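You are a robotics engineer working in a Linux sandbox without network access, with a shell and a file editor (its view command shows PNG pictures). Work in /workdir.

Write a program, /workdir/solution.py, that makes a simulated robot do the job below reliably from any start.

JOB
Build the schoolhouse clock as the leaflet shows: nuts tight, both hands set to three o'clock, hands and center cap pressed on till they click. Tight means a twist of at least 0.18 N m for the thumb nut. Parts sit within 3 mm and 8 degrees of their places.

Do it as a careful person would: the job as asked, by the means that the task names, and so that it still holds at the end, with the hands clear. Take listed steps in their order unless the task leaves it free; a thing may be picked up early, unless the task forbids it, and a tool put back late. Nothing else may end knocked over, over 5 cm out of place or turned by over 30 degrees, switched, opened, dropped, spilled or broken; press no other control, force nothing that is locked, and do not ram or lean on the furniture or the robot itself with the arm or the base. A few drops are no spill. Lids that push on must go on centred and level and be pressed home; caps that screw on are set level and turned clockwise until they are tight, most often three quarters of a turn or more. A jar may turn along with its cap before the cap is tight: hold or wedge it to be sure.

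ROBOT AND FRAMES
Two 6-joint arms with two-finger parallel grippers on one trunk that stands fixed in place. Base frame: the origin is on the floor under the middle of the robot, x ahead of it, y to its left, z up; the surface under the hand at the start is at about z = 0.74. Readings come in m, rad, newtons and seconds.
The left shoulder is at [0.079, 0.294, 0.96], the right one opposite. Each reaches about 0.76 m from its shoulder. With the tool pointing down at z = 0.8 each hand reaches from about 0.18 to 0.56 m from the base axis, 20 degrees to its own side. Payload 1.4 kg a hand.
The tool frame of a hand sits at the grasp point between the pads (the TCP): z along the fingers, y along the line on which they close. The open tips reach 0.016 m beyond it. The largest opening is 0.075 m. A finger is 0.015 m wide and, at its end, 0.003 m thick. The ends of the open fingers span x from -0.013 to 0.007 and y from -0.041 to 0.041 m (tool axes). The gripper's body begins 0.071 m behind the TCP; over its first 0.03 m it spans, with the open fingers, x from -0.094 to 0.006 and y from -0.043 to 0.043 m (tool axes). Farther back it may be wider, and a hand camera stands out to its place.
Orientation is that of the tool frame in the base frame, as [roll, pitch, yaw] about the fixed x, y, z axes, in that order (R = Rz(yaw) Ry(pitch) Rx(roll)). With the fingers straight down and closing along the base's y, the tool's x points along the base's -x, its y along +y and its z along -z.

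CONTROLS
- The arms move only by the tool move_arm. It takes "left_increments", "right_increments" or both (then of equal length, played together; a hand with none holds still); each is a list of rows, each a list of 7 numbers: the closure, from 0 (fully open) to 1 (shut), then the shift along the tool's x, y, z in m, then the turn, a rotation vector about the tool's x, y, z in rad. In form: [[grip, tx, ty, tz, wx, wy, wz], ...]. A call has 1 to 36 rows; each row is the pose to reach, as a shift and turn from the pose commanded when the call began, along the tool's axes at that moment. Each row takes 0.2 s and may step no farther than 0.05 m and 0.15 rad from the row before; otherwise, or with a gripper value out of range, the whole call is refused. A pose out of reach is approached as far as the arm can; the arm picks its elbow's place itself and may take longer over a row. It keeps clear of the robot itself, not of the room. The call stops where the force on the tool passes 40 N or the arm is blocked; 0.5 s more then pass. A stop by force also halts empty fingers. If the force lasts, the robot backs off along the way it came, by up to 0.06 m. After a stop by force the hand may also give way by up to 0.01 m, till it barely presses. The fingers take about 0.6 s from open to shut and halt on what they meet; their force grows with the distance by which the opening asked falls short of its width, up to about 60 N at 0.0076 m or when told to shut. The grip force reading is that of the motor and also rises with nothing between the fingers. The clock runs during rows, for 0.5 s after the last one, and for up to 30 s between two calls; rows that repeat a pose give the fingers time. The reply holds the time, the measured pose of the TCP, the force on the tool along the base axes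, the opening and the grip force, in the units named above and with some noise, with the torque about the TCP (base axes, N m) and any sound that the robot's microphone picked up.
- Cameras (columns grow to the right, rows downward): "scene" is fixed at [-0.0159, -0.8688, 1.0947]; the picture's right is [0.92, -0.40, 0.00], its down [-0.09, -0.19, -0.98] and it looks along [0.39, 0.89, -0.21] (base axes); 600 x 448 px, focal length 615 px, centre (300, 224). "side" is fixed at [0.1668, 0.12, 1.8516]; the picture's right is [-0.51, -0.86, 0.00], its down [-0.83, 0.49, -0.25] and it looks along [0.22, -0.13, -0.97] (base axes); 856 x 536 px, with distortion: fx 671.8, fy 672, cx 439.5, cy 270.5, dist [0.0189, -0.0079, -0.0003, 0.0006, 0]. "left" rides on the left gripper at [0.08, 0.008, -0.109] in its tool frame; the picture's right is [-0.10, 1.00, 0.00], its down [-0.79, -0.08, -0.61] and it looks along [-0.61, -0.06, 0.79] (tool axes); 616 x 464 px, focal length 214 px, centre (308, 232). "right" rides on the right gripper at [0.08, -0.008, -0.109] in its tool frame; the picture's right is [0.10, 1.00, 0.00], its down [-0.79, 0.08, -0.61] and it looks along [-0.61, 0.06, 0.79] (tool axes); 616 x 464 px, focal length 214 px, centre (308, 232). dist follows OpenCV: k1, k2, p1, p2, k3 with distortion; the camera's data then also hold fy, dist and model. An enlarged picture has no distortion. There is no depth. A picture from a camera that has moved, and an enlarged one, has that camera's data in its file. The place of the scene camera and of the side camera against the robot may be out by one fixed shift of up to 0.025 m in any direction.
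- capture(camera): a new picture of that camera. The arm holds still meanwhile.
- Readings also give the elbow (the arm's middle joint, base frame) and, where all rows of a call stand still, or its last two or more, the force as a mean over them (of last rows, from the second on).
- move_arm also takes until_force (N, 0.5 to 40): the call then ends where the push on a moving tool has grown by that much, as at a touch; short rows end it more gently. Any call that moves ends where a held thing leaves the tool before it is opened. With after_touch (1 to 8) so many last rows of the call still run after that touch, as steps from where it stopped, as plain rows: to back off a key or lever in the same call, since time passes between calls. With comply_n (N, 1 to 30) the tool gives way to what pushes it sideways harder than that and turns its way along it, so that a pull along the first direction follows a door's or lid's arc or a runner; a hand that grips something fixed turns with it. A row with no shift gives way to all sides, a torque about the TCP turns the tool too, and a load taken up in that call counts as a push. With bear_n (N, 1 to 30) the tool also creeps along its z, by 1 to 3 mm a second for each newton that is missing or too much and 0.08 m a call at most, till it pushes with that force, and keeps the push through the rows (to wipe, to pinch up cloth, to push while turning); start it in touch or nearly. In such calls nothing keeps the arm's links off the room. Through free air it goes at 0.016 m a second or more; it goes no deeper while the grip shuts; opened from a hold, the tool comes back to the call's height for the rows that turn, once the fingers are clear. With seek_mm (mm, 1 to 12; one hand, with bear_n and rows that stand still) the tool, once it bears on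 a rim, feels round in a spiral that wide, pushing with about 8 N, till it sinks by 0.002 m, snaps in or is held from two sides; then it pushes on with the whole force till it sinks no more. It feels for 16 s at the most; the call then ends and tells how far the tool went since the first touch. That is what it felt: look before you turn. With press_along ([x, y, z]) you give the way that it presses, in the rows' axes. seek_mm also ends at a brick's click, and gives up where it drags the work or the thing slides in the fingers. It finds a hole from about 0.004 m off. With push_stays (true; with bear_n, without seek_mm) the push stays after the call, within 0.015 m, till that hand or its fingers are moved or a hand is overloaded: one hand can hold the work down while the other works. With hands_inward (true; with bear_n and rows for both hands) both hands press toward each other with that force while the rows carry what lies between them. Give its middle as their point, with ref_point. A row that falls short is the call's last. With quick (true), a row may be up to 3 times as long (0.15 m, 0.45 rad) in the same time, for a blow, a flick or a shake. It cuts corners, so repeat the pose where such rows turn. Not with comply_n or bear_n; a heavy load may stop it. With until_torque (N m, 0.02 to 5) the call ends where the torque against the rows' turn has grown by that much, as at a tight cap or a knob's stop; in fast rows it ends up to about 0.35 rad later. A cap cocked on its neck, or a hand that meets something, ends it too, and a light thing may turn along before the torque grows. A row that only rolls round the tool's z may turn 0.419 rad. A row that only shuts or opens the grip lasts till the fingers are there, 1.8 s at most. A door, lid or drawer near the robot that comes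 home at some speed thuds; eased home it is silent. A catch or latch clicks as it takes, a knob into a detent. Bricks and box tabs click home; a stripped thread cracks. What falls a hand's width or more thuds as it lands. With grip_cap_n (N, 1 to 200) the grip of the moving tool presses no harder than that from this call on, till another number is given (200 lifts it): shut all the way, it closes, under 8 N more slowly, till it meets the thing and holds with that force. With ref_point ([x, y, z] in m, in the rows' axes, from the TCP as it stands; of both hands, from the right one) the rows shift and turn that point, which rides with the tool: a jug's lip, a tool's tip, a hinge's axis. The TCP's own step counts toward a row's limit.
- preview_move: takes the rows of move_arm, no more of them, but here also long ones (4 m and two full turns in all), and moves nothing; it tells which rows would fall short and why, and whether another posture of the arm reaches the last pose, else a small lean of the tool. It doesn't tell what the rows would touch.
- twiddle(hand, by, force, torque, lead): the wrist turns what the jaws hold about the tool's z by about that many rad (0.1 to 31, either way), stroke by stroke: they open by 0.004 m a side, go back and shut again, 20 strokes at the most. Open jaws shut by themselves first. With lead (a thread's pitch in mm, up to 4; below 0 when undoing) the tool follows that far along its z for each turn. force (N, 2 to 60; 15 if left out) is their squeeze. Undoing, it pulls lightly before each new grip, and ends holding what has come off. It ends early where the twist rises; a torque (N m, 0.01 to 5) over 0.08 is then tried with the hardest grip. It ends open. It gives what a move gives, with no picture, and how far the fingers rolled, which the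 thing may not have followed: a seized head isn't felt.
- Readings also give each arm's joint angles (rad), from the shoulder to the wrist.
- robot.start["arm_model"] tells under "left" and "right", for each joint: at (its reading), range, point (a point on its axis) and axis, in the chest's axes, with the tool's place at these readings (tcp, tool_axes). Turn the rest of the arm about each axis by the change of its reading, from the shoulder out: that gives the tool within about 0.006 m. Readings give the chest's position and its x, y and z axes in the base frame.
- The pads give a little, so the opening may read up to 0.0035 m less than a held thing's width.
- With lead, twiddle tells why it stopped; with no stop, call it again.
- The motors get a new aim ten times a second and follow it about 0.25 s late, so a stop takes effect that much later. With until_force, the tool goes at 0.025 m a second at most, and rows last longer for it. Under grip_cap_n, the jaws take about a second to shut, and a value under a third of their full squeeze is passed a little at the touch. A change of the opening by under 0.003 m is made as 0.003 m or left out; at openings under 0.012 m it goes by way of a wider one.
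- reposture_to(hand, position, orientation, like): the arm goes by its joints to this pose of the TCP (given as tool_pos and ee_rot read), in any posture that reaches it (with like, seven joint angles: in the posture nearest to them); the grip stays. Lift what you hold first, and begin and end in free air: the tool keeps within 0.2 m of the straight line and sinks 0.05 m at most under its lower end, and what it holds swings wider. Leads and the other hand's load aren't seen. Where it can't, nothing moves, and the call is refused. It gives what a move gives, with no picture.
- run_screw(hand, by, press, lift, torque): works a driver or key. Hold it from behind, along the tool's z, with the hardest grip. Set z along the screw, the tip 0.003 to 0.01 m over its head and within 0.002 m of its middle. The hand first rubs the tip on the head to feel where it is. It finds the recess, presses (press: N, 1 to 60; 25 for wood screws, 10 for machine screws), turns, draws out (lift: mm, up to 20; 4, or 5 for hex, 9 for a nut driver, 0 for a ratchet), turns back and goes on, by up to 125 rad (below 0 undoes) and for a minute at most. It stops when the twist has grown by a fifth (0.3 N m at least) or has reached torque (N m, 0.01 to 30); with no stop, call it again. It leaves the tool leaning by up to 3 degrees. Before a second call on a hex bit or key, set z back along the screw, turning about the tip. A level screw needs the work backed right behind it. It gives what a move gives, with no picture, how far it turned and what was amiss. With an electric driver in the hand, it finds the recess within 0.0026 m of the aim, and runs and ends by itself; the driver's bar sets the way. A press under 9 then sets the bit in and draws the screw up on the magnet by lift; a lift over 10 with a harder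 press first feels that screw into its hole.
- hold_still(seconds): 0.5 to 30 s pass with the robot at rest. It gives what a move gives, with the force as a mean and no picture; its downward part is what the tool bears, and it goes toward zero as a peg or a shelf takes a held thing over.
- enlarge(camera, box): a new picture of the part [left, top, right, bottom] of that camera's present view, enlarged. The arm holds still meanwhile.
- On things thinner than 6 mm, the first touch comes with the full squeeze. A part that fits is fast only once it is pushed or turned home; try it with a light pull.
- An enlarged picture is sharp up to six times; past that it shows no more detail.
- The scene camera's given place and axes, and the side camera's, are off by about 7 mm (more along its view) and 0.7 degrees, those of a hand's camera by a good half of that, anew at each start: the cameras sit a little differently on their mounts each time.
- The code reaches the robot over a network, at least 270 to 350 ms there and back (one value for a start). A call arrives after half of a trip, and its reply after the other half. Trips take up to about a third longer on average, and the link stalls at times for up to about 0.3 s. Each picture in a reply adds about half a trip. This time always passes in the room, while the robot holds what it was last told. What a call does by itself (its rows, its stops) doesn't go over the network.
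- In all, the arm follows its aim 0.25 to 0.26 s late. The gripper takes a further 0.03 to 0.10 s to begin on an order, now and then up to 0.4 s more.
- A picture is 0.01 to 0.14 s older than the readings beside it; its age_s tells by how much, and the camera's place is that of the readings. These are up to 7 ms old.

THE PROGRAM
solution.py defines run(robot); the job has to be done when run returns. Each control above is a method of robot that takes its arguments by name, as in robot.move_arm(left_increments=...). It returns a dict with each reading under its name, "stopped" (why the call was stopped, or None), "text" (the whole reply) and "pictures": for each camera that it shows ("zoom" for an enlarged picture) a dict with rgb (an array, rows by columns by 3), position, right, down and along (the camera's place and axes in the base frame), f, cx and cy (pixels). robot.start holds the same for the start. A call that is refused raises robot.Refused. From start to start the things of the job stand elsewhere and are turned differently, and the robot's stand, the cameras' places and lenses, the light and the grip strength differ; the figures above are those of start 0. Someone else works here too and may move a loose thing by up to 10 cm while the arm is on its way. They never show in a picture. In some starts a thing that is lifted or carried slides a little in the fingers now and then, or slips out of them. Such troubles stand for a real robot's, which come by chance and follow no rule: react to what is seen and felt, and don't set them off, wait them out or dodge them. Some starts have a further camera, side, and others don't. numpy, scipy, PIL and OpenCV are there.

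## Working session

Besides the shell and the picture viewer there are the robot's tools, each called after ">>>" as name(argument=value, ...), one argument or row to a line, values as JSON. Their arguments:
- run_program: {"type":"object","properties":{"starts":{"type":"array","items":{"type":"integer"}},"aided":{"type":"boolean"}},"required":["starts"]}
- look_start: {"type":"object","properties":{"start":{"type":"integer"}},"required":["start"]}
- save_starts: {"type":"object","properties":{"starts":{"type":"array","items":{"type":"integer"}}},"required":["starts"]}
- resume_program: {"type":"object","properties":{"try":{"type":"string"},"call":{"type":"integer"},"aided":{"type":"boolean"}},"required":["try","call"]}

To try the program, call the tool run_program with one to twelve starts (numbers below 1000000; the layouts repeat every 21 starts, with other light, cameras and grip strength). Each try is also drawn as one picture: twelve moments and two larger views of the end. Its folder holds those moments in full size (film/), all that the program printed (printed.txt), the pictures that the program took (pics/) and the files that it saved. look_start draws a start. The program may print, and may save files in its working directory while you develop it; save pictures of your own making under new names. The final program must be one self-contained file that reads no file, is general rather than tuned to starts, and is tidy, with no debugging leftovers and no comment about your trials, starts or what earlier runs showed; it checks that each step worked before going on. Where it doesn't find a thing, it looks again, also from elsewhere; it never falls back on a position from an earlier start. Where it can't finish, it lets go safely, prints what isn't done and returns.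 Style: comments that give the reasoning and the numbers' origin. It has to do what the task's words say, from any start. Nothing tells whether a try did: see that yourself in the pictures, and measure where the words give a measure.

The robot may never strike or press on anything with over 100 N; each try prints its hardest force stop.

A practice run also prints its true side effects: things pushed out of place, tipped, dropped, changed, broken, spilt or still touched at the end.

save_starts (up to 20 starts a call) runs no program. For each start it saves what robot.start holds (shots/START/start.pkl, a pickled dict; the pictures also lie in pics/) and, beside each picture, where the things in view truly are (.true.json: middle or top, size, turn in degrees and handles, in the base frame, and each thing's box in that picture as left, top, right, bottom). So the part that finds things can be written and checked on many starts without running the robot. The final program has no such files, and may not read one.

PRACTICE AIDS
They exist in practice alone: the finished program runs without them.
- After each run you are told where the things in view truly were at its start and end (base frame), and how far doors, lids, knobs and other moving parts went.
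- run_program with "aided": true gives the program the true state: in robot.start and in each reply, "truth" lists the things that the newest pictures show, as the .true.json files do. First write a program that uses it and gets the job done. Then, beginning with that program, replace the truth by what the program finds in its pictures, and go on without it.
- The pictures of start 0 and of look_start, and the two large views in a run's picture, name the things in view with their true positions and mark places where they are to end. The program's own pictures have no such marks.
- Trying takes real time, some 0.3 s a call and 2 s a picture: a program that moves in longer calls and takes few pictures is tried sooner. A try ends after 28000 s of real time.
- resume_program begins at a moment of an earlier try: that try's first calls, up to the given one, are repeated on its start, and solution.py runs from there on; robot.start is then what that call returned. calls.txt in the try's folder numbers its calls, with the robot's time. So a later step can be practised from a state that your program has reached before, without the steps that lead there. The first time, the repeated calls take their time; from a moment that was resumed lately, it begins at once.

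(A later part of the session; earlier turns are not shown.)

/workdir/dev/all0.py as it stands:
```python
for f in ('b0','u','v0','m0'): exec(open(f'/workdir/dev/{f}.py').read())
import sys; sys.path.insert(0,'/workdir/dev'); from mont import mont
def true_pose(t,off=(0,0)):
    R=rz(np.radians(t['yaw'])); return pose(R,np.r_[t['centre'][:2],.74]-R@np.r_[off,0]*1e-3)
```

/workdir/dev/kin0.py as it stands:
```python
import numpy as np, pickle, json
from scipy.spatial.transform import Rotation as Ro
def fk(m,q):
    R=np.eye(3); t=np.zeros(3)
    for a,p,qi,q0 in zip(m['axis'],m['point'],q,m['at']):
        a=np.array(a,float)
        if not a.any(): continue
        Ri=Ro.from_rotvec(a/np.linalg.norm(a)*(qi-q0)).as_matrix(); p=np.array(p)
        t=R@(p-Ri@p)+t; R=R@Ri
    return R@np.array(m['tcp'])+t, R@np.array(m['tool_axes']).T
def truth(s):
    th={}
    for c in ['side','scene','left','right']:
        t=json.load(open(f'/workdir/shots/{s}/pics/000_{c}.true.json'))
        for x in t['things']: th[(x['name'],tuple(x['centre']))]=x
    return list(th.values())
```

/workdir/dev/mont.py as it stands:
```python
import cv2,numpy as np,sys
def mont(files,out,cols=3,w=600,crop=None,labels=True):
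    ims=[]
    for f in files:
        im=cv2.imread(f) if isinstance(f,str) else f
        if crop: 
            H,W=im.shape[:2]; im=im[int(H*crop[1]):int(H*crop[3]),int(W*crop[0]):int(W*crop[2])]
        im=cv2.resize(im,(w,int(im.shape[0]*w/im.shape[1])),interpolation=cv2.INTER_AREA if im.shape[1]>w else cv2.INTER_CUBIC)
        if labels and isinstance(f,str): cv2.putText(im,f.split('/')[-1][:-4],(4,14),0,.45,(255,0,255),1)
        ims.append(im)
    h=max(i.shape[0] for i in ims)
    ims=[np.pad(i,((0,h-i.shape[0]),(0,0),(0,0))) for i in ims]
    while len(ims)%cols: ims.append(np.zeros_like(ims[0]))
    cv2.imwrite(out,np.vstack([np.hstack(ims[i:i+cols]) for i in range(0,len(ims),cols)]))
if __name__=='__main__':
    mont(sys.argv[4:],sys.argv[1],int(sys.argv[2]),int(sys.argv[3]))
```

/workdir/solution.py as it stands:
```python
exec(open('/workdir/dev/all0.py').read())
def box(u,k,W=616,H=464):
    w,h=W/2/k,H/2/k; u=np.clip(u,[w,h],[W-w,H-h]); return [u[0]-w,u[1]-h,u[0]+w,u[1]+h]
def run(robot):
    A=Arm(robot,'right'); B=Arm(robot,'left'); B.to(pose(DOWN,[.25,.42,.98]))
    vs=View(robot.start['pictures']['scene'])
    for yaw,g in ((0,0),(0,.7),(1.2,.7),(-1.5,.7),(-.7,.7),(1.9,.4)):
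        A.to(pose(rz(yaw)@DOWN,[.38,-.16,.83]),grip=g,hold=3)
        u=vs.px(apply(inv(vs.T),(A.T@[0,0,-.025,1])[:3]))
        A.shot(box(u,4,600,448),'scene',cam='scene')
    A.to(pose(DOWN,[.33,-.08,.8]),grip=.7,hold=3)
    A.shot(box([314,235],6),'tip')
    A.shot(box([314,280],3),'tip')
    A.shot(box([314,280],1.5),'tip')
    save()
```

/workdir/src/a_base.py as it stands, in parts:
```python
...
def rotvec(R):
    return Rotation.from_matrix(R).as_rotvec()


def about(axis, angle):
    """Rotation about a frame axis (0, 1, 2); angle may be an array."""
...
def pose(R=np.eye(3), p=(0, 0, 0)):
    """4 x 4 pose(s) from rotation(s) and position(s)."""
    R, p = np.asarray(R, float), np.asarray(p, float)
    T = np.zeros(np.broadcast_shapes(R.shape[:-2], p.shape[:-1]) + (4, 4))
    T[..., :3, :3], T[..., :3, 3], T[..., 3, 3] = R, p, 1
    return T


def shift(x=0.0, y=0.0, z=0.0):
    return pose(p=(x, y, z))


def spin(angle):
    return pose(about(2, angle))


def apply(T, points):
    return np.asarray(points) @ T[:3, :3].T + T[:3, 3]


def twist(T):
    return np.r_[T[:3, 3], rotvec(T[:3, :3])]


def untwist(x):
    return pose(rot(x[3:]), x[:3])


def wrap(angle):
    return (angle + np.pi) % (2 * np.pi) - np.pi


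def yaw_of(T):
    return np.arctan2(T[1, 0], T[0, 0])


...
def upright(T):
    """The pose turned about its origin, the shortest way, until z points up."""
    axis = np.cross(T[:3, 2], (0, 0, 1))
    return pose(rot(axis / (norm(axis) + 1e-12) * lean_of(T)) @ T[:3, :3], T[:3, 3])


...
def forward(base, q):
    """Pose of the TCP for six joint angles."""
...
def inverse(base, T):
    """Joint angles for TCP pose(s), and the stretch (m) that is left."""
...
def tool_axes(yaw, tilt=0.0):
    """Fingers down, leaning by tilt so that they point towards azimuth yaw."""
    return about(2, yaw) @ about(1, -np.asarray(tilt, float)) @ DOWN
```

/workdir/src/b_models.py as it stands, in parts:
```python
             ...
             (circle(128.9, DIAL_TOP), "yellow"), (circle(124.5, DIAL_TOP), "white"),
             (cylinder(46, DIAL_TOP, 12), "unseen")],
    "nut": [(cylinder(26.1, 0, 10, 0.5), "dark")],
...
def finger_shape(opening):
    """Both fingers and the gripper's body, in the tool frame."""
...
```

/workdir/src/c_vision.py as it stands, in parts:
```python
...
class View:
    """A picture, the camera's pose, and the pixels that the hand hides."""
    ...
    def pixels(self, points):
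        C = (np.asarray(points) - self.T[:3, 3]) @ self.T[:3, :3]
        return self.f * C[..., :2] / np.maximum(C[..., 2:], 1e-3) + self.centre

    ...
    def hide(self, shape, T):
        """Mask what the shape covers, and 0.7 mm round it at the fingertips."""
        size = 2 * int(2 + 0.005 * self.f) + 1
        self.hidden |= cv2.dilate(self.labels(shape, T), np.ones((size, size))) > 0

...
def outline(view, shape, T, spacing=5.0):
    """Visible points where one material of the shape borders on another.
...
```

```bash
cd /workdir && sed -i 's/(cylinder(46, DIAL_TOP, 12), "unseen")/(cylinder(50, DIAL_TOP, 12), "unseen")/' src/b_models.py && cat > dev/build.py <<'E'
import sys, glob, re
final='--final' in sys.argv
extra=[a for a in sys.argv[1:] if not a.startswith('--')]
text=''
for f in sorted(glob.glob('/workdir/src/*.py')):
    text+=open(f).read()
if final:
    text=''.join(l for l in text.splitlines(True) if not l.rstrip().endswith('#dev'))
else:
    text+='\n\n'+open('/workdir/dev/tools.py').read()
for f in extra: text+='\n\n'+open(f).read()
out='/workdir/tmp/lib.py' if '--lib' in sys.argv else '/workdir/solution.py'
open(out,'w').write(text)
compile(text,out,'exec')
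E
cat > src/d_arm.py <<'E'


# --------------------------------------------------------------------- arm

TABLE = 0.74
# Friction lets each joint rest this far (rad) from its aim, to either side.
SLACK = np.array([5, 14, 10, 6, 4, 7]) * 1e-3
# Swinging the aim to and fro, less and less, leaves the joints mid-slack.
DITHER = np.outer((2, -2, 1.7, -1.7, 1.4, -1.4, 1.1, -1.1, 0.8, -0.8, 0.5, -0.5, 0),
                  SLACK * (1, 1, -1, 1, 1, 1))
# What the motors' readings miss: six joint offsets (rad), then the bending
# (rad per m of lever under the hand's weight) of joints two to five.
FLAWS = np.array([0, 0, 0, 0, 0, 0, 0, 0, 0.11, 0.19])
FLAWS_SIGMA = np.array([0.02, 0.02, 0.03, 0.04, 0.04, 0.05, 0.03, 0.06, 0.06, 0.1])
HAND_CENTRE = np.array([-0.04, 0, -0.12])
FULL_OPENING = 0.075


def camera_pose(picture):
    axes = np.array([picture["right"], picture["down"], picture["along"]], float).T
    return pose(Rotation.from_matrix(axes).as_matrix(), picture["position"])


def view_of(picture, T):
    return View(np.asarray(picture["rgb"], np.float32), picture["f"],
                (picture["cx"] - 0.5, picture["cy"] - 0.5), T)


def between(A, B, step=0.03, turn=0.12):
    """Evenly spaced poses on the straight way from A (left out) to B."""
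    way = twist(inv(A) @ B)
    n = max(1, int(np.ceil(max(norm(way[:3]) / step, norm(way[3:]) / turn))))
    return [A @ untwist(way * k / n) for k in range(1, n + 1)]


class Arm:
    """One arm.  Poses passed in are true ones; aims and readings are the motors'."""

    def __init__(self, robot, side):
        self.robot, self.side = robot, side
        self.base = np.array([0.06, 0.3 if side == "left" else -0.3, 0.96])
        self.flaws = FLAWS.copy()
        self.note(robot.start)
        self.aim = self.reading
        self.opening = FULL_OPENING
        self.mount = inv(self.reading) @ camera_pose(robot.start["pictures"][side])
        self.load = None                       # (shape, pose in the tool frame)

    def note(self, reply):
        self.reply = reply
        self.reading = pose(Rotation.from_euler("xyz", reply[self.side + "_ee_rot"]).as_matrix(),
                            reply[self.side + "_tool_pos"])
        self.width = reply[self.side + "_gripper_width"]
        return reply

    def joints(self, T):
        return inverse(self.base, T)[0]

    def levers(self, q):
        """How far (m) the hand's weight hangs out from joints two to five."""
        elbow = q[1] + q[2] - np.pi / 2
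        pitch = elbow + q[3] - np.pi / 2
        hand = (apply(forward(self.base, q), HAND_CENTRE) - self.base) @ about(2, q[0])
        joints = np.cumsum([0.02, UPPER_ARM * np.sin(q[1]), (about(1, elbow) @ FOREARM)[0]])
        return np.r_[hand[0] - joints, -hand[1] * np.cos(pitch)]

    def errors(self, q, flaws):
        return flaws[:6] + np.r_[0, flaws[6:] * self.levers(q), 0]

    def actual(self, reading):
        q = self.joints(reading)
        return forward(self.base, q + self.errors(q, self.flaws))

    def nominal(self, T):
        """What the motors read when the tool truly is at T."""
        q = true = self.joints(T)
        for _ in range(3):
            q = true - self.errors(q, self.flaws)
        return forward(self.base, q)

    @property
    def tool(self):
        return self.actual(self.reading)

    def play(self, aims, opening=None, **options):
        """Run through the aims, in as few calls as the limits allow."""
        if opening is not None:
            self.opening = opening
        grip = float(np.clip(1 - self.opening / FULL_OPENING, 0, 1))
        steps = []
        for T in aims:
            steps += between(steps[-1] if steps else self.aim, T, 0.045, 0.135)
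        while steps:
            rows = [twist(inv(self.aim) @ T) for T in steps[:36]]
            n = next((k for k, row in enumerate(rows) if norm(row[3:]) > 1.6), len(rows))
            self.note(self.robot.move_arm(
                **{self.side + "_increments": [[grip, *map(float, row)] for row in rows[:n]]},
                **options))
            self.aim, steps = steps[n - 1], steps[n:]
            record("play", self, options, n)  #dev
            if self.reply["stopped"] or "bear_n" in options:
                self.aim = self.reading
                break
        return self.reply

    def travel(self, T, opening=None):
        """Go through free air: by the joints, but with the height on a straight line."""
        A, B = self.aim, self.nominal(T)
        a, b = self.joints(A), self.joints(B)
        n = 2 + int(max(norm(B[:3, 3] - A[:3, 3]) / 0.03, norm(b - a) / 0.12))
        aims = []
        for t in (1 - np.cos(np.arange(1, n + 1) * np.pi / n)) / 2:
            aims.append(forward(self.base, a + t * (b - a)))
            aims[-1][2, 3] = A[2, 3] + t * (B[2, 3] - A[2, 3])
        self.play(aims, opening)

    def settle(self, T, within=0.7 * MM, tries=3):
        """Come to rest at T in spite of the joints' friction."""
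        goal = self.nominal(T)
        for _ in range(tries):
            q = self.joints(goal)
            self.play([goal] + [forward(self.base, q + swing) for swing in DITHER])
            # What is left is the arm's sag; from now on it counts as aimed at.
            self.aim = self.reading
            if norm(self.reading[:3, 3] - goal[:3, 3]) < within:
                break

    def glide(self, T, step=0.01, opening=None, **options):
        """Go straight to T, each joint led by its slack so that none lags."""
        start, goal = self.aim, self.nominal(T)
        lead = SLACK * np.tanh((self.joints(goal) - self.joints(start)) / (0.3 * SLACK))
        aims = [forward(self.base, self.joints(P) + lead) for P in between(start, goal, step)]
        return self.play(aims + [goal], opening, **options)

    def set_fingers(self, opening, **options):
        return self.play([self.aim], opening, **options)

    def look(self, points=None, margin=1.25):
        """A picture of the hand's camera, enlarged round the points if any are given."""
        T = self.tool @ self.mount
        if points is None:
            picture = self.robot.capture(camera=self.side)["pictures"][self.side]
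        else:
            whole = view_of(self.robot.start["pictures"][self.side], T)
            size = np.array([whole.width, whole.height])
            uv = whole.pixels(points)
            half = size / 2 * np.clip((np.ptp(uv, axis=0) / size).max() * margin, 1 / 6, 1)
            middle = np.clip((uv.min(0) + uv.max(0)) / 2, half, size - half)
            box = [int(x) for x in np.r_[middle - half, middle + half]]
            picture = self.robot.enlarge(camera=self.side, box=box)["pictures"]["zoom"]
        view = view_of(picture, T)
        view.hide(finger_shape(self.width), self.tool)
        return view
E
cat > dev/tools.py <<'E'
import pickle, time, os
np.set_printoptions(precision=2,suppress=True,linewidth=190)
_LOG=open('log.txt','a') if os.path.basename(os.getcwd())!='workdir' else None
NOW=[0.0]
def log(*a):
    s='%6.1f '%NOW[0]+' '.join(('%.3g'%x if isinstance(x,(float,np.floating)) else str(x)) for x in a)
    if _LOG: _LOG.write(s+'\n'); _LOG.flush()
    else: print(s)
_PLAY=open('play.txt','a') if _LOG else None
def record(kind,arm,options,n):
    r=arm.reply; NOW[0]=r['time_s']
    _PLAY.write('%6.1f %s %s n=%d %s | %s\n'%(r['time_s'],kind,arm.side,n,options,r['text'].replace('\n',' ; '))); _PLAY.flush()
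def said(r):
    skip=('time_s','left_','right_','chest')
    return ' ; '.join(l for l in r['text'].split('\n') if l.strip() and not l.startswith(skip))
def mm(T): return np.r_[T[:3,3]*1e3,np.degrees(rotvec(T[:3,:3]))]
_N=[0]
def snap(tag,view,*things):
    im=np.clip(view.rgb,0,255).astype(np.uint8).copy()
    for shape,T in things:
        P,n,m=outline(view,shape,T)
        for u,v in view.pixels(apply(T,P)).round().astype(int): im[v,u]=(255,0,255)
    _N[0]+=1
    cv2.imwrite('s%04d_%03d_%s.jpg'%(NOW[0],_N[0],tag.replace(' ','')),im[...,::-1],[cv2.IMWRITE_JPEG_QUALITY,92])
NAMES={'back':'clock back','minute gear':'minute gear','double gear':'double gear','hour gear':'hour gear','dial':'clock dial','nut':'thumb nut','hour hand':'short hour hand','minute hand':'long minute hand','cap':'center cap'}
OFFS={'back':(0,20.5),'dial':(0,19.5),'hour hand':(12.5,0),'minute hand':(0,23.5)}
def truths(r,name):
    out=[]
    for t in r['truth']:
        if t['name']==NAMES[name]:
            T=pose(about(2,np.radians(t.get('yaw',0))),[*t['centre'][:2],t['foot_top_z'][0]])@shift(*(-MM*np.array(OFFS.get(name,(0,0)))))
            out.append(T@spin(np.pi/2) if name=='minute hand' else T)
    return out
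E
python3 - <<'E'
import sys; sys.path.insert(0,'/workdir/dev')
from kin0 import *
for t in truth(12):
    if t['name'] in ('clock back','minute gear','double gear','long minute hand','thumb nut','clock dial'): print(t)
E
```

```text
{'name': 'clock back', 'centre': [0.46, 0.066, 0.77], 'size': [0.16, 0.186, 0.061], 'yaw': 85.0, 'tilt': 0, 'foot_top_z': [0.74, 0.801], 'box': [346, 199, 443, 277]}
{'name': 'minute gear', 'centre': [0.31, 0.107, 0.763], 'size': [0.019, 0.018, 0.046], 'yaw': 84.0, 'tilt': 0, 'foot_top_z': [0.74, 0.786], 'box': [447, 162, 476, 182]}
{'name': 'double gear', 'centre': [0.26, 0.011, 0.747], 'size': [0.051, 0.051, 0.015], 'yaw': 131.0, 'tilt': 0, 'foot_top_z': [0.74, 0.755], 'box': [391, 105, 430, 146]}
{'name': 'clock dial', 'centre': [0.403, 0.308, 0.746], 'size': [0.16, 0.184, 0.012], 'yaw': 20.0, 'tilt': 0, 'foot_top_z': [0.74, 0.752], 'box': [466, 185, 577, 262]}
{'name': 'thumb nut', 'centre': [0.342, -0.076, 0.745], 'size': [0.026, 0.026, 0.01], 'yaw': 39.0, 'tilt': 0, 'foot_top_z': [0.74, 0.75], 'box': [329, 167, 347, 185]}
{'name': 'thumb nut', 'centre': [0.564, -0.07, 0.745], 'size': [0.026, 0.026, 0.01], 'yaw': 64.0, 'tilt': 0, 'foot_top_z': [0.74, 0.75], 'box': [313, 268, 325, 280]}
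{'name': 'thumb nut', 'centre': [0.377, -0.19, 0.745], 'size': [0.026, 0.026, 0.01], 'yaw': 69.0, 'tilt': 0, 'foot_top_z': [0.74, 0.75], 'box': [255, 180, 273, 197]}
{'name': 'long minute hand', 'centre': [0.244, 0.332, 0.744], 'size': [0.02, 0.067, 0.008], 'yaw': 4.0, 'tilt': 0, 'foot_top_z': [0.74, 0.748], 'box': [587, 135, 616, 150]}
```

```bash
cd /workdir && cat > src/e_sight.py <<'E'


# --------------------------------------------------------------- measuring

def corners(shape, T):
    return apply(T, np.vstack([piece for piece, _ in shape]))


def find_mount(arm):
    """Place the camera against the open fingers, which it always sees."""
    fingers = finger_shape(arm.width)
    view = arm.look(apply(arm.tool, [(x, y, z) for x in (-0.02, 0.01) for y in (-0.045, 0.045)
                                     for z in (-0.012, TIP_Z)]), 1.2)
    view.hidden[:] = 0
    T, share = fit([view], fingers, arm.tool, [4 * MM] * 3 + [0.007] * 3, (30, 16, 8, 4, 3))
    snap("fingers", view, (fingers, T))  #dev
    log("mount", share, mm(inv(arm.tool) @ T))  #dev
    if share > 0.5:
        arm.mount = inv(T) @ view.T
    return share > 0.5


class Calibration:
    """Learns an arm's flaws from how a thing that lies flat on the table looks.

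    Every picture of it tells the camera's height and lean; pictures of a
    thing that has not moved in between also tell the rest.
    """

    def __init__(self, arm):
        self.arm = arm
        self.sightings = []

    def add(self, key, T):
        """T is the pose as the arm, in its present place, has just measured it."""
        arm = self.arm
        self.sightings.append((key, arm.joints(arm.reading), inv(arm.tool) @ T))
        self.sightings = self.sightings[:8] + self.sightings[8:][-16:]
        seen = self.sightings[-1][2]
        arm.flaws = least_squares(self.misfit, arm.flaws, loss="soft_l1", f_scale=2.0,
                                  x_scale=FLAWS_SIGMA, max_nfev=8).x
        return arm.tool @ seen

    def misfit(self, flaws):
        arm, places = self.arm, {}
        out = [(flaws - FLAWS) / FLAWS_SIGMA]
        for key, q, seen in self.sightings:
            T = forward(arm.base, q + arm.errors(q, flaws)) @ seen
            out.append([(T[2, 3] - TABLE) / (0.7 * MM), T[0, 2] / 0.004, T[1, 2] / 0.004])
            places.setdefault(key, []).append([T[0, 3], T[1, 3], yaw_of(T)])
        for rows in places.values():
            rows = wrap(np.array(rows) - rows[0])
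            out.append(((rows - rows.mean(0)) / (0.7 * MM, 0.7 * MM, 0.004)).ravel())
        return np.concatenate(out)


def vantage(point, yaw, tilt=0.0, at=(0.02, 0, 0.12)):
    """The tool pose that has the point at these tool coordinates."""
    R = tool_axes(yaw, tilt)
    return pose(R, np.asarray(point) - R @ at)
E
cat > dev/x1.py <<'E'
LOOSE=[.02,.02,.02,.06,.06,.1]
def calibrate(A,back):
    C=Calibration(A); shape=SHAPES['back']
    for k,(dy,tilt,at) in enumerate([(0,0,(.02,0,.13)),(1.2,0,(.02,0,.12)),(-1.2,0,(.02,0,.12)),(0,.4,(.03,0,.16)),(0,0,(0,0,.09))]):
        p=apply(back,(0,.015,0)); az=np.arctan2(*(p-A.base)[1::-1])
        A.travel(vantage(p,az+dy,tilt,at))
        v=A.look(corners(shape,back),1.4 if k<2 else 1.2)
        T,s=fit([v],shape,back,LOOSE,(60,40,24,16,8,4,3) if k<3 else (24,16,8,4,3))
        snap('back',v,(shape,T)); t=time.process_time()
        b=C.add('back',T); log('back',s,mm(T),mm(b),A.flaws*1e3,time.process_time()-t); back=upright(b); back[2,3]=TABLE
    return C,back
def measure(A,name,T,sigma,teeth=None,reaches=(30,16,8,4,3),margin=1.6):
    shape=SHAPES[name]; v=A.look(corners(shape,T),margin)
    T,s=fit([v],shape,T,sigma,reaches)
    if teeth:
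        T,s=max((fit([v],shape,T@spin(k*2*np.pi/teeth/4),sigma,(8,4,3)) for k in range(4)),key=lambda x:x[1])
    snap(name,v,(shape,T)); log(name,s,mm(T),'in tool',mm(inv(A.tool)@T@pose(DOWN)))
    return T
def see_back(A,back):
    shape=SHAPES['back']; v=A.look()
    if A.load: v.hide(A.load[0],A.tool@A.load[1])
    T,s=fit([v],shape,back,[.003]*3+[.02]*3,(8,4,3,2))
    snap('back',v,(shape,T)); log('back',s,mm(T)); return T
def run(robot):
    A=Arm(robot,'left'); find_mount(A)
    C,back=calibrate(A,truths(robot.start,'back')[0])
    G=truths(robot.start,'minute gear')[0]; az=np.arctan2(*(G[:3,3]-A.base)[1::-1])
    A.travel(vantage(G[:3,3],az,0,(0,0,.085)))
    G=measure(A,'minute gear',G,[.01,.01,.001,.005,.005,.3],10,(60,30,16,8,4),2.2)
    G=measure(A,'minute gear',G,[.01,.01,.002,.005,.005,.3],10)
    T=vantage(G[:3,3],az,0,(0,0,.036))
    A.set_fingers(.04); A.glide(T); log('glided',mm(inv(T)@A.tool)); A.settle(T); log('settled',mm(inv(T)@A.tool))
    G=measure(A,'minute gear',G,[.003,.003,.002,.005,.005,.3],10)
    A.set_fingers(0,grip_cap_n=20); log('grip',A.width,A.reply['left_grip_force'],said(A.reply))
    H=inv(A.tool)@G; H[1,3]=0
    A.glide(shift(z=.08)@A.tool,.02)
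    H=inv(A.tool)@measure(A,'minute gear',A.tool@H,[.002,.0005,.001,.01,.03,.3],10); A.load=(SHAPES['minute gear'],H)
    az=np.arctan2(*(back[:3,3]-A.base)[1::-1])
    def goal(z):
        R=tool_axes(az); return pose(R,apply(back,(0,0,z*MM))-R@H[:3,3])
    A.travel(goal(80)); back=see_back(A,back)
    A.glide(goal(65))
    for k in range(3):
        A.settle(goal(64)); back=see_back(A,back); log('part on back',mm(inv(back)@A.tool@H))
    H=inv(A.tool)@measure(A,'minute gear',A.tool@H,[.002,.0005,.001,.01,.03,.3],10)
    pickle.dump(dict(flaws=A.flaws,mount=A.mount,H=H,back=back,az=az),open('state.pkl','wb'))
    for z in (61,58,55,50,40,30,20,12,9,6):
        r=A.glide(goal(z),.003); b=see_back(A,back); log(z,'part on back',mm(inv(b)@A.tool@H),r['left_ft_force'],said(r))
        if (inv(b)@A.tool@H)[2,3]>z*MM+.006:
            r=A.play([A.aim]*3,bear_n=8,seek_mm=4); b=see_back(A,back); log('seek',mm(inv(b)@A.tool@H),r['left_ft_force'],said(r))
            measure(A,'minute gear',A.tool@H,[.002,.0005,.001,.01,.03,.3],10)
    A.set_fingers(.03); A.load=None; A.glide(shift(z=.08)@A.tool,.02)
    b=see_back(A,back); G=measure(A,'minute gear',b@shift(z=.009),[.001,.001,.005,.01,.01,.3],10); log('gear on back',mm(inv(b)@G))
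E
python3 dev/build.py dev/x1.py
```

```text
(no output)
```

>>> run_program(
  starts=[12],
  aided=true,
)

```text
start 12: the program ran to its end; ended at 140 s after 69 calls; force stops 0; side effects: none; picture: runs/008_start12/film.png
truly, at the start (base frame, m): clock back middle [0.46, 0.066, 0.77], turned 85.0 degrees; minute gear middle [0.31, 0.107, 0.763], turned 84.0 degrees; double gear middle [0.26, 0.011, 0.747], turned 131.0 degrees; hour gear middle [0.527, -0.179, 0.755], turned -43.0 degrees; clock dial middle [0.403, 0.308, 0.746], turned 20.0 degrees; thumb nut middle [0.342, -0.076, 0.745], turned 39.0 degrees; thumb nut middle [0.564, -0.07, 0.745], turned 64.0 degrees; thumb nut middle [0.377, -0.19, 0.745], turned 69.0 degrees; short hour hand middle [0.284, -0.204, 0.744], turned 65.0 degrees; long minute hand middle [0.244, 0.332, 0.744], turned 4.0 degrees; center cap middle [0.507, -0.267, 0.745], turned 36.0 degrees; blue bead middle [0.315, -0.266, 0.748], turned -90.0 degrees; yellow bead middle [0.381, -0.266, 0.748], turned -90.0 degrees; red bead middle [0.447, -0.266, 0.748], turned -90.0 degrees; yellow bead middle [0.315, -0.332, 0.748], turned -90.0 degrees; blue bead middle [0.381, -0.332, 0.748], turned -90.0 degrees
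truly, at the end (base frame, m): clock back middle [0.473, 0.065, 0.77], turned 87.0 degrees; minute gear middle [0.485, 0.072, 0.771], turned 104.0 degrees; double gear middle [0.26, 0.011, 0.747], turned 131.0 degrees; hour gear middle [0.527, -0.179, 0.755], turned -43.0 degrees; clock dial middle [0.403, 0.308, 0.746], turned 20.0 degrees; thumb nut middle [0.342, -0.076, 0.745], turned 39.0 degrees; thumb nut middle [0.564, -0.07, 0.745], turned 64.0 degrees; thumb nut middle [0.377, -0.19, 0.745], turned 69.0 degrees; short hour hand middle [0.284, -0.204, 0.744], turned 65.0 degrees; long minute hand middle [0.244, 0.332, 0.744], turned 4.0 degrees; center cap middle [0.507, -0.267, 0.745], turned 36.0 degrees; leaflet middle [0.718, 0.038, 0.873], turned -91.0 degrees; blue bead middle [0.315, -0.266, 0.748], turned -90.0 degrees; yellow bead middle [0.381, -0.266, 0.748], turned -90.0 degrees; red bead middle [0.447, -0.266, 0.748], turned -90.0 degrees; yellow bead middle [0.315, -0.332, 0.748], turned -90.0 degrees
```

```bash
cd /workdir/runs/008_start12 && cat log.txt; tail -3 play.txt | cut -c1-900; ls | tr '\n' ' '
```

```text
   0.0 mount 0.939 [ 4.55 -1.   -5.94 -0.3   0.57 -0.05]
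   4.4 back 0.856 [490.4   57.65 741.67  -2.83  -0.18  86.97] [478.62  67.83 739.99  -0.02   0.    86.96] [ -0.     0.29   8.78  32.     9.75  -1.04   0.32   8.79 110.43 190.  ] 0.0134
   9.0 back 0.873 [474.19  66.57 737.6    0.3   -0.16  86.99] [477.45  63.73 739.02   0.1   -0.1   89.34] [  0.01  -0.94  -3.92  39.96   7.14  39.93  15.13  -5.71 109.3  195.25] 0.0165
  17.3 back 0.875 [469.39  63.96 739.57  -0.5    0.57  88.89] [472.02  63.35 740.04  -0.27   0.39  86.63] [ -1.66   3.67 -16.27  50.81  10.48   2.04  22.43 -19.98 112.5  130.81] 0.0277
  21.9 back 0.836 [476.22  63.89 740.65  -0.01   0.58  87.01] [475.32  65.29 740.02   0.08   0.34  86.6 ] [ -1.73  -1.31 -10.72  45.83  11.49  -6.21  22.93  -5.89 121.26 131.99] 0.0252
  25.6 back 0.838 [472.45  65.83 738.86   0.09  -0.12  86.41] [472.21  65.88 739.25   0.05  -0.06  86.11] [ -1.62  -3.04  -7.5   44.36  10.3  -11.54  20.31  -2.32 130.32 134.45] 0.0259
  29.5 minute gear 0.977 [300.93 105.4  742.15  -0.55  -0.21  48.28] in tool [  3.95  -6.97  80.22   0.95  -1.16 -85.51]
  29.5 minute gear 0.972 [300.91 105.46 742.36  -0.78  -0.04  84.33] in tool [   4.01   -6.94   80.02    1.56   -0.95 -121.54]
  33.8 glided [ 1.45 -0.74 -0.42  0.11  0.27 -0.21]
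  41.1 settled [ 0.27 -0.19  0.24  0.12 -0.12  0.08]
  41.1 minute gear 0.95 [300.9  106.37 741.75  -1.28   0.43 120.34] in tool [   0.37    0.97   36.36    1.38   -0.13 -158.09]
  44.2 grip 0.0112 22 left joints allow a turn about the tool's z of: [2.094, -2.094]
  46.3 minute gear 1 [301.11 104.68 819.98   0.14   0.27 120.68] in tool [   0.15   -0.07   38.68    0.06    0.16 -158.37]
  51.2 back 0.873 [478.17  65.73 741.3    0.3    0.27  86.2 ]
  64.0 back 0.883 [477.7   68.85 741.68   0.3   -0.2   86.51]
  64.0 part on back [-3.11 -6.74 65.12 -1.16  1.86 42.59]
  74.8 back 0.874 [477.06  68.92 742.47   0.15  -0.02  86.79]
  74.8 part on back [-3.49 -8.85 66.28 -1.72  1.78 41.8 ]
  81.9 back 0.911 [476.37  70.52 742.41   0.31  -0.19  86.83]
  81.9 part on back [-0.8   0.86 60.09  0.33  0.21 42.16]
  81.9 minute gear 0.366 [477.68  65.87 802.23  -3.86   4.39 150.4 ] in tool [  -3.46   -2.12   38.92    6.09    3.77 -179.73]
  84.3 back 0.934 [472.61  69.46 740.8    0.13  -0.27  86.74]
  84.3 61 part on back [ 5.77 14.02 63.93  2.28  1.91 63.24] [3.5, -3.9, 1.1] left joints allow a turn about the tool's z of: [2.094, -2.094]
  86.2 back 0.916 [472.54  69.19 741.31   0.12  -0.13  86.73]
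  86.2 58 part on back [ 7.09 12.66 60.58  2.11  2.05 63.37] [6.6, -3.7, 0.7] left joints allow a turn about the tool's z of: [2.094, -2.094]
  88.0 back 0.928 [471.13  69.39 740.15   0.24   0.04  86.7 ]
  88.0 55 part on back [ 7.59 13.53 57.37  2.18  1.94 63.41] [-1.1, 0.7, -1.0] left joints allow a turn about the tool's z of: [2.094, -2.094]
  89.9 back 0.911 [471.3   69.02 740.22   0.07  -0.08  86.77]
  89.9 50 part on back [ 7.26 12.22 54.    2.13  2.03 63.34] [2.3, -1.6, 0.7] left joints allow a turn about the tool's z of: [2.094, -2.094]
  92.2 back 0.925 [471.11  68.77 740.17   0.16  -0.12  86.66]
  92.2 40 part on back [ 9.12 12.07 43.94  2.15  2.13 63.44] [3.9, -2.2, -0.8] left joints allow a turn about the tool's z of: [2.094, -2.094]
  94.6 back 0.384 [474.23  68.95 739.7    0.4   -0.39  86.79]
  94.6 30 part on back [ 9.1  16.14 35.17  2.33  2.41 63.3 ] [-4.9, 3.1, 0.3] left joints allow a turn about the tool's z of: [2.094, -2.094]
  96.9 back 0.909 [470.02  69.18 739.55   0.31  -0.    86.63]
  96.9 20 part on back [ 8.5  10.56 30.97  1.71  2.69 63.39] [-4.9, 2.5, 0.1] left joints allow a turn about the tool's z of: [2.094, -2.094]
 115.8 back 0.912 [472.94  70.53 737.34   0.2   -0.43  86.8 ]
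 115.8 seek [ 7.89 15.92 25.93  5.25  3.33 63.63] [-3.7, -1.3, 8.9] left joints allow a turn about the tool's z of: [2.094, -2.094] ; the left tool went since the first touch: [-0.0002, -0.0003, -0.0011]
 115.8 minute gear 0.865 [460.95  79.12 763.98  -4.25   8.17 175.28] in tool [ -6.47  -0.41  37.92 -11.77  -3.18 154.76]
 119.2 back 0.918 [473.77  70.16 736.89   0.08  -0.56  86.83]
 119.2 12 part on back [ 9.16 15.27 25.94  3.63  2.1  63.04] [-1.0, -1.8, 13.0] left joints allow a turn about the tool's z of: [2.094, -2.094]
 130.1 back 0.802 [477.13  68.07 739.75   0.07  -0.1   86.84]
 130.1 seek [10.52 24.32  4.94 -3.05  4.33 62.66] [2.8, -1.6, 1.6] left joints allow a turn about the tool's z of: [2.094, -2.094] ; the left tool went since the first touch: [-0.0071, 0.0014, -0.0209] ; stopped in row 3 (left hand): it sank and bears again, or is held from two sides; the commanded pose is now the measured one
 130.1 minute gear 0.849 [457.21  79.64 745.65 -14.8    3.53 174.12] in tool [ -6.89  -0.4   38.11 -11.46  -3.07 154.43]
 134.1 back 0.148 [476.48  67.87 743.2    0.92   0.17  86.54]
 134.1 9 part on back [ 4.22  1.3   8.68 -0.61  5.23 63.71] [3.4, -1.6, 0.7] left joints allow a turn about the tool's z of: [2.094, -2.094]
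 135.8 back 0.155 [477.74  70.4  745.49  -0.05  -1.15  87.61]
 135.8 6 part on back [ 1.31  2.79  0.06  0.97  4.71 62.7 ] [-3.7, 1.7, -0.2] left joints allow a turn about the tool's z of: [2.094, -2.094]
 139.3 back 0.193 [474.68  69.   745.61  -0.58   0.35  86.89]
 139.3 minute gear 0.062 [477.11  71.5  758.21  -0.25   1.04 111.75] in tool [  -2.13   -4.22   99.42    0.33    1.79 -141.41]
 139.3 gear on back [ 2.5  -2.32 12.62  0.49  0.17 24.87]
 135.8 play left n=2 {} | time_s: 135.8 ; left_tool_pos: [0.4809, 0.0692, 0.7842] ; left_ee_rot: [-3.136, 0.04, 2.639] ; left_ft_force: [-3.7, 1.7, -0.2] ; left_wrist_torque: [-0.02, 0.0, 0.01] ; left_gripper_width: 0.0112 ; left_grip_force: 22.1 ; left_joint angles: [0.501, 1.183, 0.0, 0.761, 1.157, 1.566, -0.003] ; left_elbow: [0.292, 0.173, 1.0598] ; right_tool_pos: [0.3039, -0.1383, 0.9574] ; right_ee_rot: [3.133, 0.002, 3.14] ; right_ft_force: [-0.3, 0.2, -0.3] ; right_wrist_torque: [-0.01, 0.0, 0.02] ; right_gripper_width: 0.075 ; right_grip_force: 0.0 ; right_joint angles: [0.508, 0.22, 0.0, 1.67, 1.246, 1.566, 0.51] ; right_elbow: [0.128, -0.2619, 1.2182] ; left joints allow a turn about the tool's z of: [2.094, -2.094] ; chest position: [0.0, 0.0, 0.9599] ; chest axes: [[1.0, 0.0, 0.0], [0.0, 1.0, 0.0], [0.0, 0.0, 1.0]]
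 137.5 play left n=1 {} | time_s: 137.5 ; left_tool_pos: [0.4824, 0.0683, 0.7841] ; left_ee_rot: [-3.137, 0.045, 2.639] ; left_ft_force: [2.8, -1.1, -1.1] ; left_mean force: [1.97, -1.23, -0.42] ; left_wrist_torque: [0.05, 0.03, 0.05] ; left_gripper_width: 0.0302 ; left_grip_force: 0.0 ; left_joint angles: [0.501, 1.185, 0.0, 0.759, 1.152, 1.566, -0.003] ; left_elbow: [0.292, 0.1732, 1.0589] ; right_tool_pos: [0.3039, -0.1383, 0.9574] ; right_ee_rot: [3.133, 0.002, 3.14] ; right_ft_force: [0.1, 0.1, 0.5] ; right_mean force: [-0.07, -0.04, 0.06] ; right_wrist_torque: [-0.02, -0.03, -0.01] ; right_gripper_width: 0.075 ; right_grip_force: 0.1 ; right_joint angles: [0.508, 0.22, 0.0, 1.67, 1.246, 1.566, 0.51] ; right_elbow: [0.128, -0.2619, 1.2182] ; left joints allow a turn about the tool's z of: [2.094, -2.094] ; chest position: [0.0, 0.0, 0.9599] ; chest axes: [[1.0, 0.0, 0.0], [0.0, 1.0,
 139.3 play left n=5 {} | time_s: 139.3 ; left_tool_pos: [0.4844, 0.0698, 0.8575] ; left_ee_rot: [-3.14, 0.05, 2.637] ; left_ft_force: [1.4, -1.4, -0.7] ; left_wrist_torque: [-0.02, -0.03, -0.02] ; left_gripper_width: 0.0302 ; left_grip_force: 0.1 ; left_joint angles: [0.497, 1.203, 0.0, 0.431, 1.457, 1.569, -0.007] ; left_elbow: [0.2941, 0.1731, 1.0551] ; right_tool_pos: [0.3039, -0.1383, 0.9574] ; right_ee_rot: [3.133, 0.002, 3.14] ; right_ft_force: [0.2, -0.1, -0.1] ; right_wrist_torque: [0.0, 0.0, 0.02] ; right_gripper_width: 0.075 ; right_grip_force: 0.1 ; right_joint angles: [0.508, 0.22, 0.0, 1.67, 1.246, 1.566, 0.51] ; right_elbow: [0.128, -0.2619, 1.2182] ; left joints allow a turn about the tool's z of: [2.094, -2.094] ; chest position: [0.0, 0.0, 0.9599] ; chest axes: [[1.0, 0.0, 0.0], [0.0, 1.0, 0.0], [0.0, 0.0, 1.0]]
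calls.txt film film.png log.txt pics play.txt printed.txt s0000_001_fingers.jpg s0004_002_back.jpg s0009_003_back.jpg s0017_004_back.jpg s0021_005_back.jpg s0025_006_back.jpg s0029_007_minutegear.jpg s0029_008_minutegear.jpg s0041_009_minutegear.jpg s0046_010_minutegear.jpg s0051_011_back.jpg s0064_012_back.jpg s0074_013_back.jpg s0081_014_back.jpg s0081_015_minutegear.jpg s0084_016_back.jpg s0086_017_back.jpg s0088_018_back.jpg s0089_019_back.jpg s0092_020_back.jpg s0094_021_back.jpg s0096_022_back.jpg s0115_023_back.jpg s0115_024_minutegear.jpg s0119_025_back.jpg s0130_026_back.jpg s0130_027_minutegear.jpg s0134_028_back.jpg s0135_029_back.jpg s0139_030_back.jpg s0139_031_minutegear.jpg solution.py state.pkl 
```

```bash
cd /workdir/runs/008_start12 && python3 - <<'E'
import re
for l in open('play.txt'):
    t=float(l.split()[0])
    if 45<t<86:
        g=lambda k: re.search(k+r': (\[.*?\]|[\d.]+)',l).group(1)
        print(l.split('|')[0],g('left_tool_pos'),g('left_ee_rot'),g('left_ft_force'),g('left_joint angles'))
E
python3 ../../dev/mont.py ../../tmp/m.png 3 460 s0000_001* s0041_009* s0046_010* s0064_012* s0081_014* s0081_015* 
```

```text
  46.3 play left n=6 {}  [0.3068, 0.0981, 0.8565] [-3.128, 0.038, 2.497] [1.1, -0.9, -0.6] [0.675, 0.405, 0.0, 1.833, 0.866, 1.559, 0.03]
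  51.2 play left n=18 {}  [0.495, 0.0511, 0.8625] [-3.131, 0.126, 2.637] [-2.0, 0.0, 0.0] [0.517, 1.262, 0.0, 0.284, 1.47, 1.562, 0.012]
  53.1 play left n=3 {}  [0.4934, 0.0535, 0.8459] [-3.131, 0.094, 2.637] [-0.4, -0.6, -1.2] [0.513, 1.314, 0.0, 0.25, 1.484, 1.56, 0.009]
  56.8 play left n=14 {}  [0.4931, 0.056, 0.8422] [-3.131, 0.084, 2.641] [-0.7, 0.1, 0.1] [0.51, 1.302, 0.0, 0.288, 1.466, 1.56, 0.007]
  60.4 play left n=14 {}  [0.4858, 0.0583, 0.8455] [-3.131, 0.059, 2.635] [-4.4, 3.4, -0.6] [0.513, 1.267, 0.0, 0.349, 1.466, 1.56, 0.005]
  64.0 play left n=14 {}  [0.4916, 0.0594, 0.8457] [-3.13, 0.077, 2.644] [-0.7, 0.5, -0.3] [0.504, 1.283, 0.0, 0.316, 1.468, 1.559, 0.007]
  67.5 play left n=14 {}  [0.4783, 0.0659, 0.8371] [-3.131, 0.01, 2.635] [0.8, 0.1, 0.6] [0.506, 1.258, 0.0, 0.407, 1.468, 1.56, 0.0]
  71.1 play left n=14 {}  [0.4788, 0.0689, 0.8377] [-3.133, 0.007, 2.648] [3.1, -2.4, -0.5] [0.501, 1.253, 0.0, 0.415, 1.466, 1.562, 0.007]
  74.8 play left n=14 {}  [0.4928, 0.0592, 0.8477] [-3.135, 0.084, 2.635] [1.5, -1.1, -2.1] [0.506, 1.279, 0.0, 0.311, 1.466, 1.564, 0.0]
  76.7 play left n=14 {}  [0.4883, 0.0618, 0.8431] [-3.131, 0.058, 2.642] [1.8, -0.5, -2.7] [0.503, 1.276, 0.0, 0.34, 1.468, 1.56, 0.003]
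  80.5 play left n=14 {}  [0.4796, 0.0636, 0.8471] [-3.129, 0.031, 2.636] [1.1, -0.7, -1.0] [0.51, 1.237, 0.0, 0.407, 1.468, 1.559, 0.003]
  81.9 play left n=14 {}  [0.4839, 0.0632, 0.841] [-3.131, 0.038, 2.642] [1.6, -0.7, -0.8] [0.506, 1.267, 0.0, 0.368, 1.468, 1.56, 0.007]
  84.3 play left n=3 {}  [0.4665, 0.0723, 0.8429] [-3.13, -0.019, 2.632] [3.5, -3.9, 1.1] [0.506, 1.164, 0.0, 0.576, 1.419, 1.559, -0.003]
```

View /workdir/tmp/m.png

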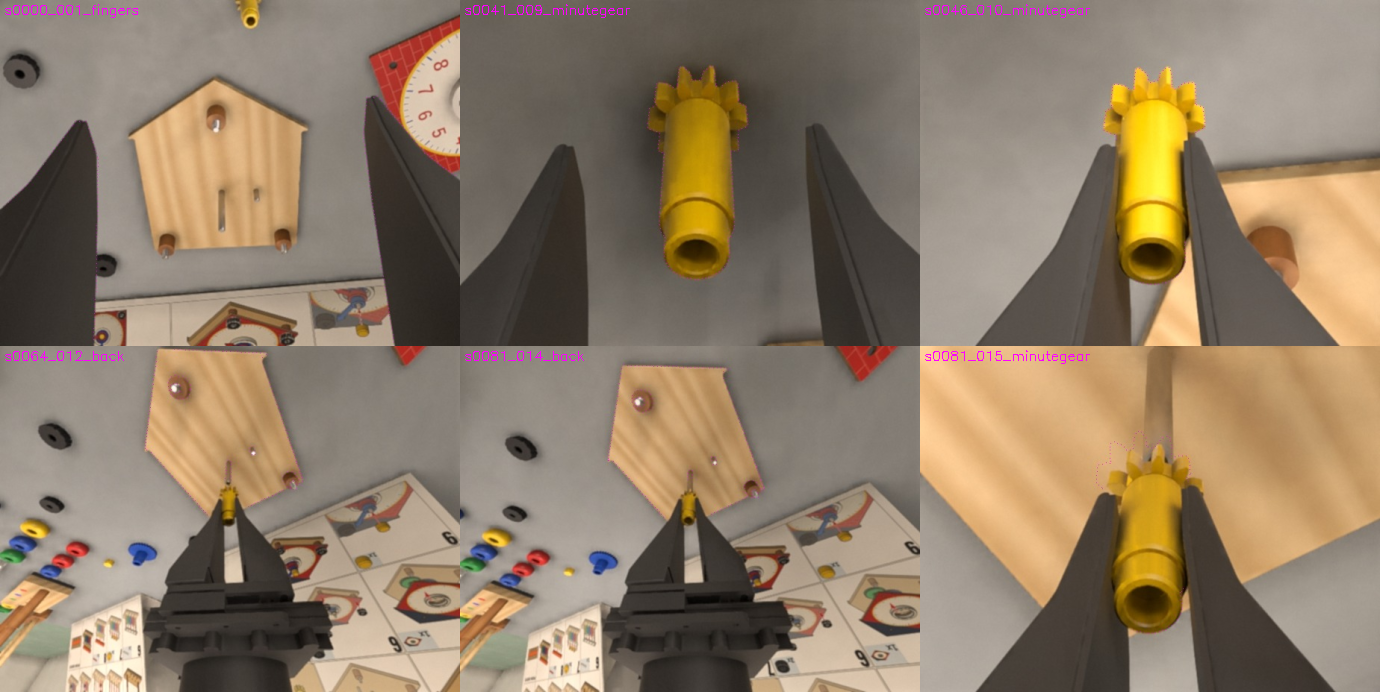

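```bash
cd /workdir && cat > dev/x2.py <<'E'
def err(A,G): return (A.reading[:3,3]-G[:3,3])@about(2,A.joints(G)[0])*1e3
def run(robot):
    rng=np.random.default_rng(1)
    for side,s in (('left',1),('right',-1)):
        A=Arm(robot,side); A.flaws*=0
        for r,az,roll in ((.42,-.6,0),(.33,0,1.),(.46,-.3,-1.6)):
            G0=pose(tool_axes(s*az+roll),A.base*(1,1,0)+(r*np.cos(az),s*r*np.sin(az),.86))
            A.travel(G0); log(side,r,'stretch',inverse(A.base,G0)[1]*1e3,A.joints(G0),'travel',err(A,G0))
            A.settle(G0,tries=1); log('  dither',err(A,G0))
            d=np.sign(A.joints(shift(z=-.01)@G0)-A.joints(G0)); d[[0,4,5]]=1
            lag=SLACK*d*.8
            for k in range(5):
                G=shift(*rng.normal(0,.001,2))@G0; q=A.joints(G)
                up=A.joints(shift(z=.008)@G)-SLACK*d*1.3-d*[.004,0,0,0,.004,.004]
                A.play([forward(A.base,x) for x in (up,up,(up+q+lag)/2,q+lag)])
                e=A.joints(A.reading)-q; lag=lag-e*(1 if k==0 else .6)
                log('  swing',err(A,G),e*1e3,lag*1e3)
            for dz in (3,3,3,5,5,5,10,10):
                G=shift(z=-dz*MM)@G; q=A.joints(G); l=lag*[0,1,1,1,0,0]
                A.play([forward(A.base,q+l)]); e=A.joints(A.reading)-q; lag=lag-e*.5
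                log('  step',dz,err(A,G),e*1e3)
        A.travel(pose(DOWN,(.25,s*.42,.98)))
E
python3 dev/build.py dev/x2.py
```

```text
(no output)
```

>>> run_program(
  starts=[12],
)

```text
start 12: the program ran to its end; ended at 164 s after 96 calls; force stops 1, the hardest at 45 N; side effects: none; picture: runs/009_start12/film.png
truly, at the start (base frame, m): clock back middle [0.46, 0.066, 0.77], turned 85.0 degrees; minute gear middle [0.31, 0.107, 0.763], turned 84.0 degrees; double gear middle [0.26, 0.011, 0.747], turned 131.0 degrees; hour gear middle [0.527, -0.179, 0.755], turned -43.0 degrees; clock dial middle [0.403, 0.308, 0.746], turned 20.0 degrees; thumb nut middle [0.342, -0.076, 0.745], turned 39.0 degrees; thumb nut middle [0.564, -0.07, 0.745], turned 64.0 degrees; thumb nut middle [0.377, -0.19, 0.745], turned 69.0 degrees; short hour hand middle [0.284, -0.204, 0.744], turned 65.0 degrees; long minute hand middle [0.244, 0.332, 0.744], turned 4.0 degrees; center cap middle [0.507, -0.267, 0.745], turned 36.0 degrees; blue bead middle [0.315, -0.266, 0.748], turned -90.0 degrees; yellow bead middle [0.381, -0.266, 0.748], turned -90.0 degrees; red bead middle [0.447, -0.266, 0.748], turned -90.0 degrees; yellow bead middle [0.315, -0.332, 0.748], turned -90.0 degrees; blue bead middle [0.381, -0.332, 0.748], turned -90.0 degrees
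truly, at the end (base frame, m): clock back middle [0.46, 0.066, 0.77], turned 85.0 degrees; minute gear middle [0.31, 0.107, 0.763], turned 84.0 degrees; double gear middle [0.26, 0.011, 0.747], turned 131.0 degrees; hour gear middle [0.478, -0.201, 0.755], turned -42.0 degrees; clock dial middle [0.403, 0.308, 0.746], turned 20.0 degrees; thumb nut middle [0.342, -0.076, 0.745], turned 39.0 degrees; thumb nut middle [0.564, -0.07, 0.745], turned 64.0 degrees; thumb nut middle [0.377, -0.19, 0.745], turned 69.0 degrees; short hour hand middle [0.284, -0.204, 0.744], turned 65.0 degrees; long minute hand middle [0.244, 0.332, 0.744], turned 4.0 degrees; center cap middle [0.507, -0.267, 0.745], turned 36.0 degrees; red bead middle [0.315, -0.398, 0.748], turned -90.0 degrees; yellow bead middle [0.315, -0.332, 0.748], turned -90.0 degrees; green bead middle [0.381, -0.398, 0.748], turned -90.0 degrees; top bar middle [0.3, -0.55, 0.748], turned -90.0 degrees; blue bead middle [0.381, -0.332, 0.748], turned -90.0 degrees
```

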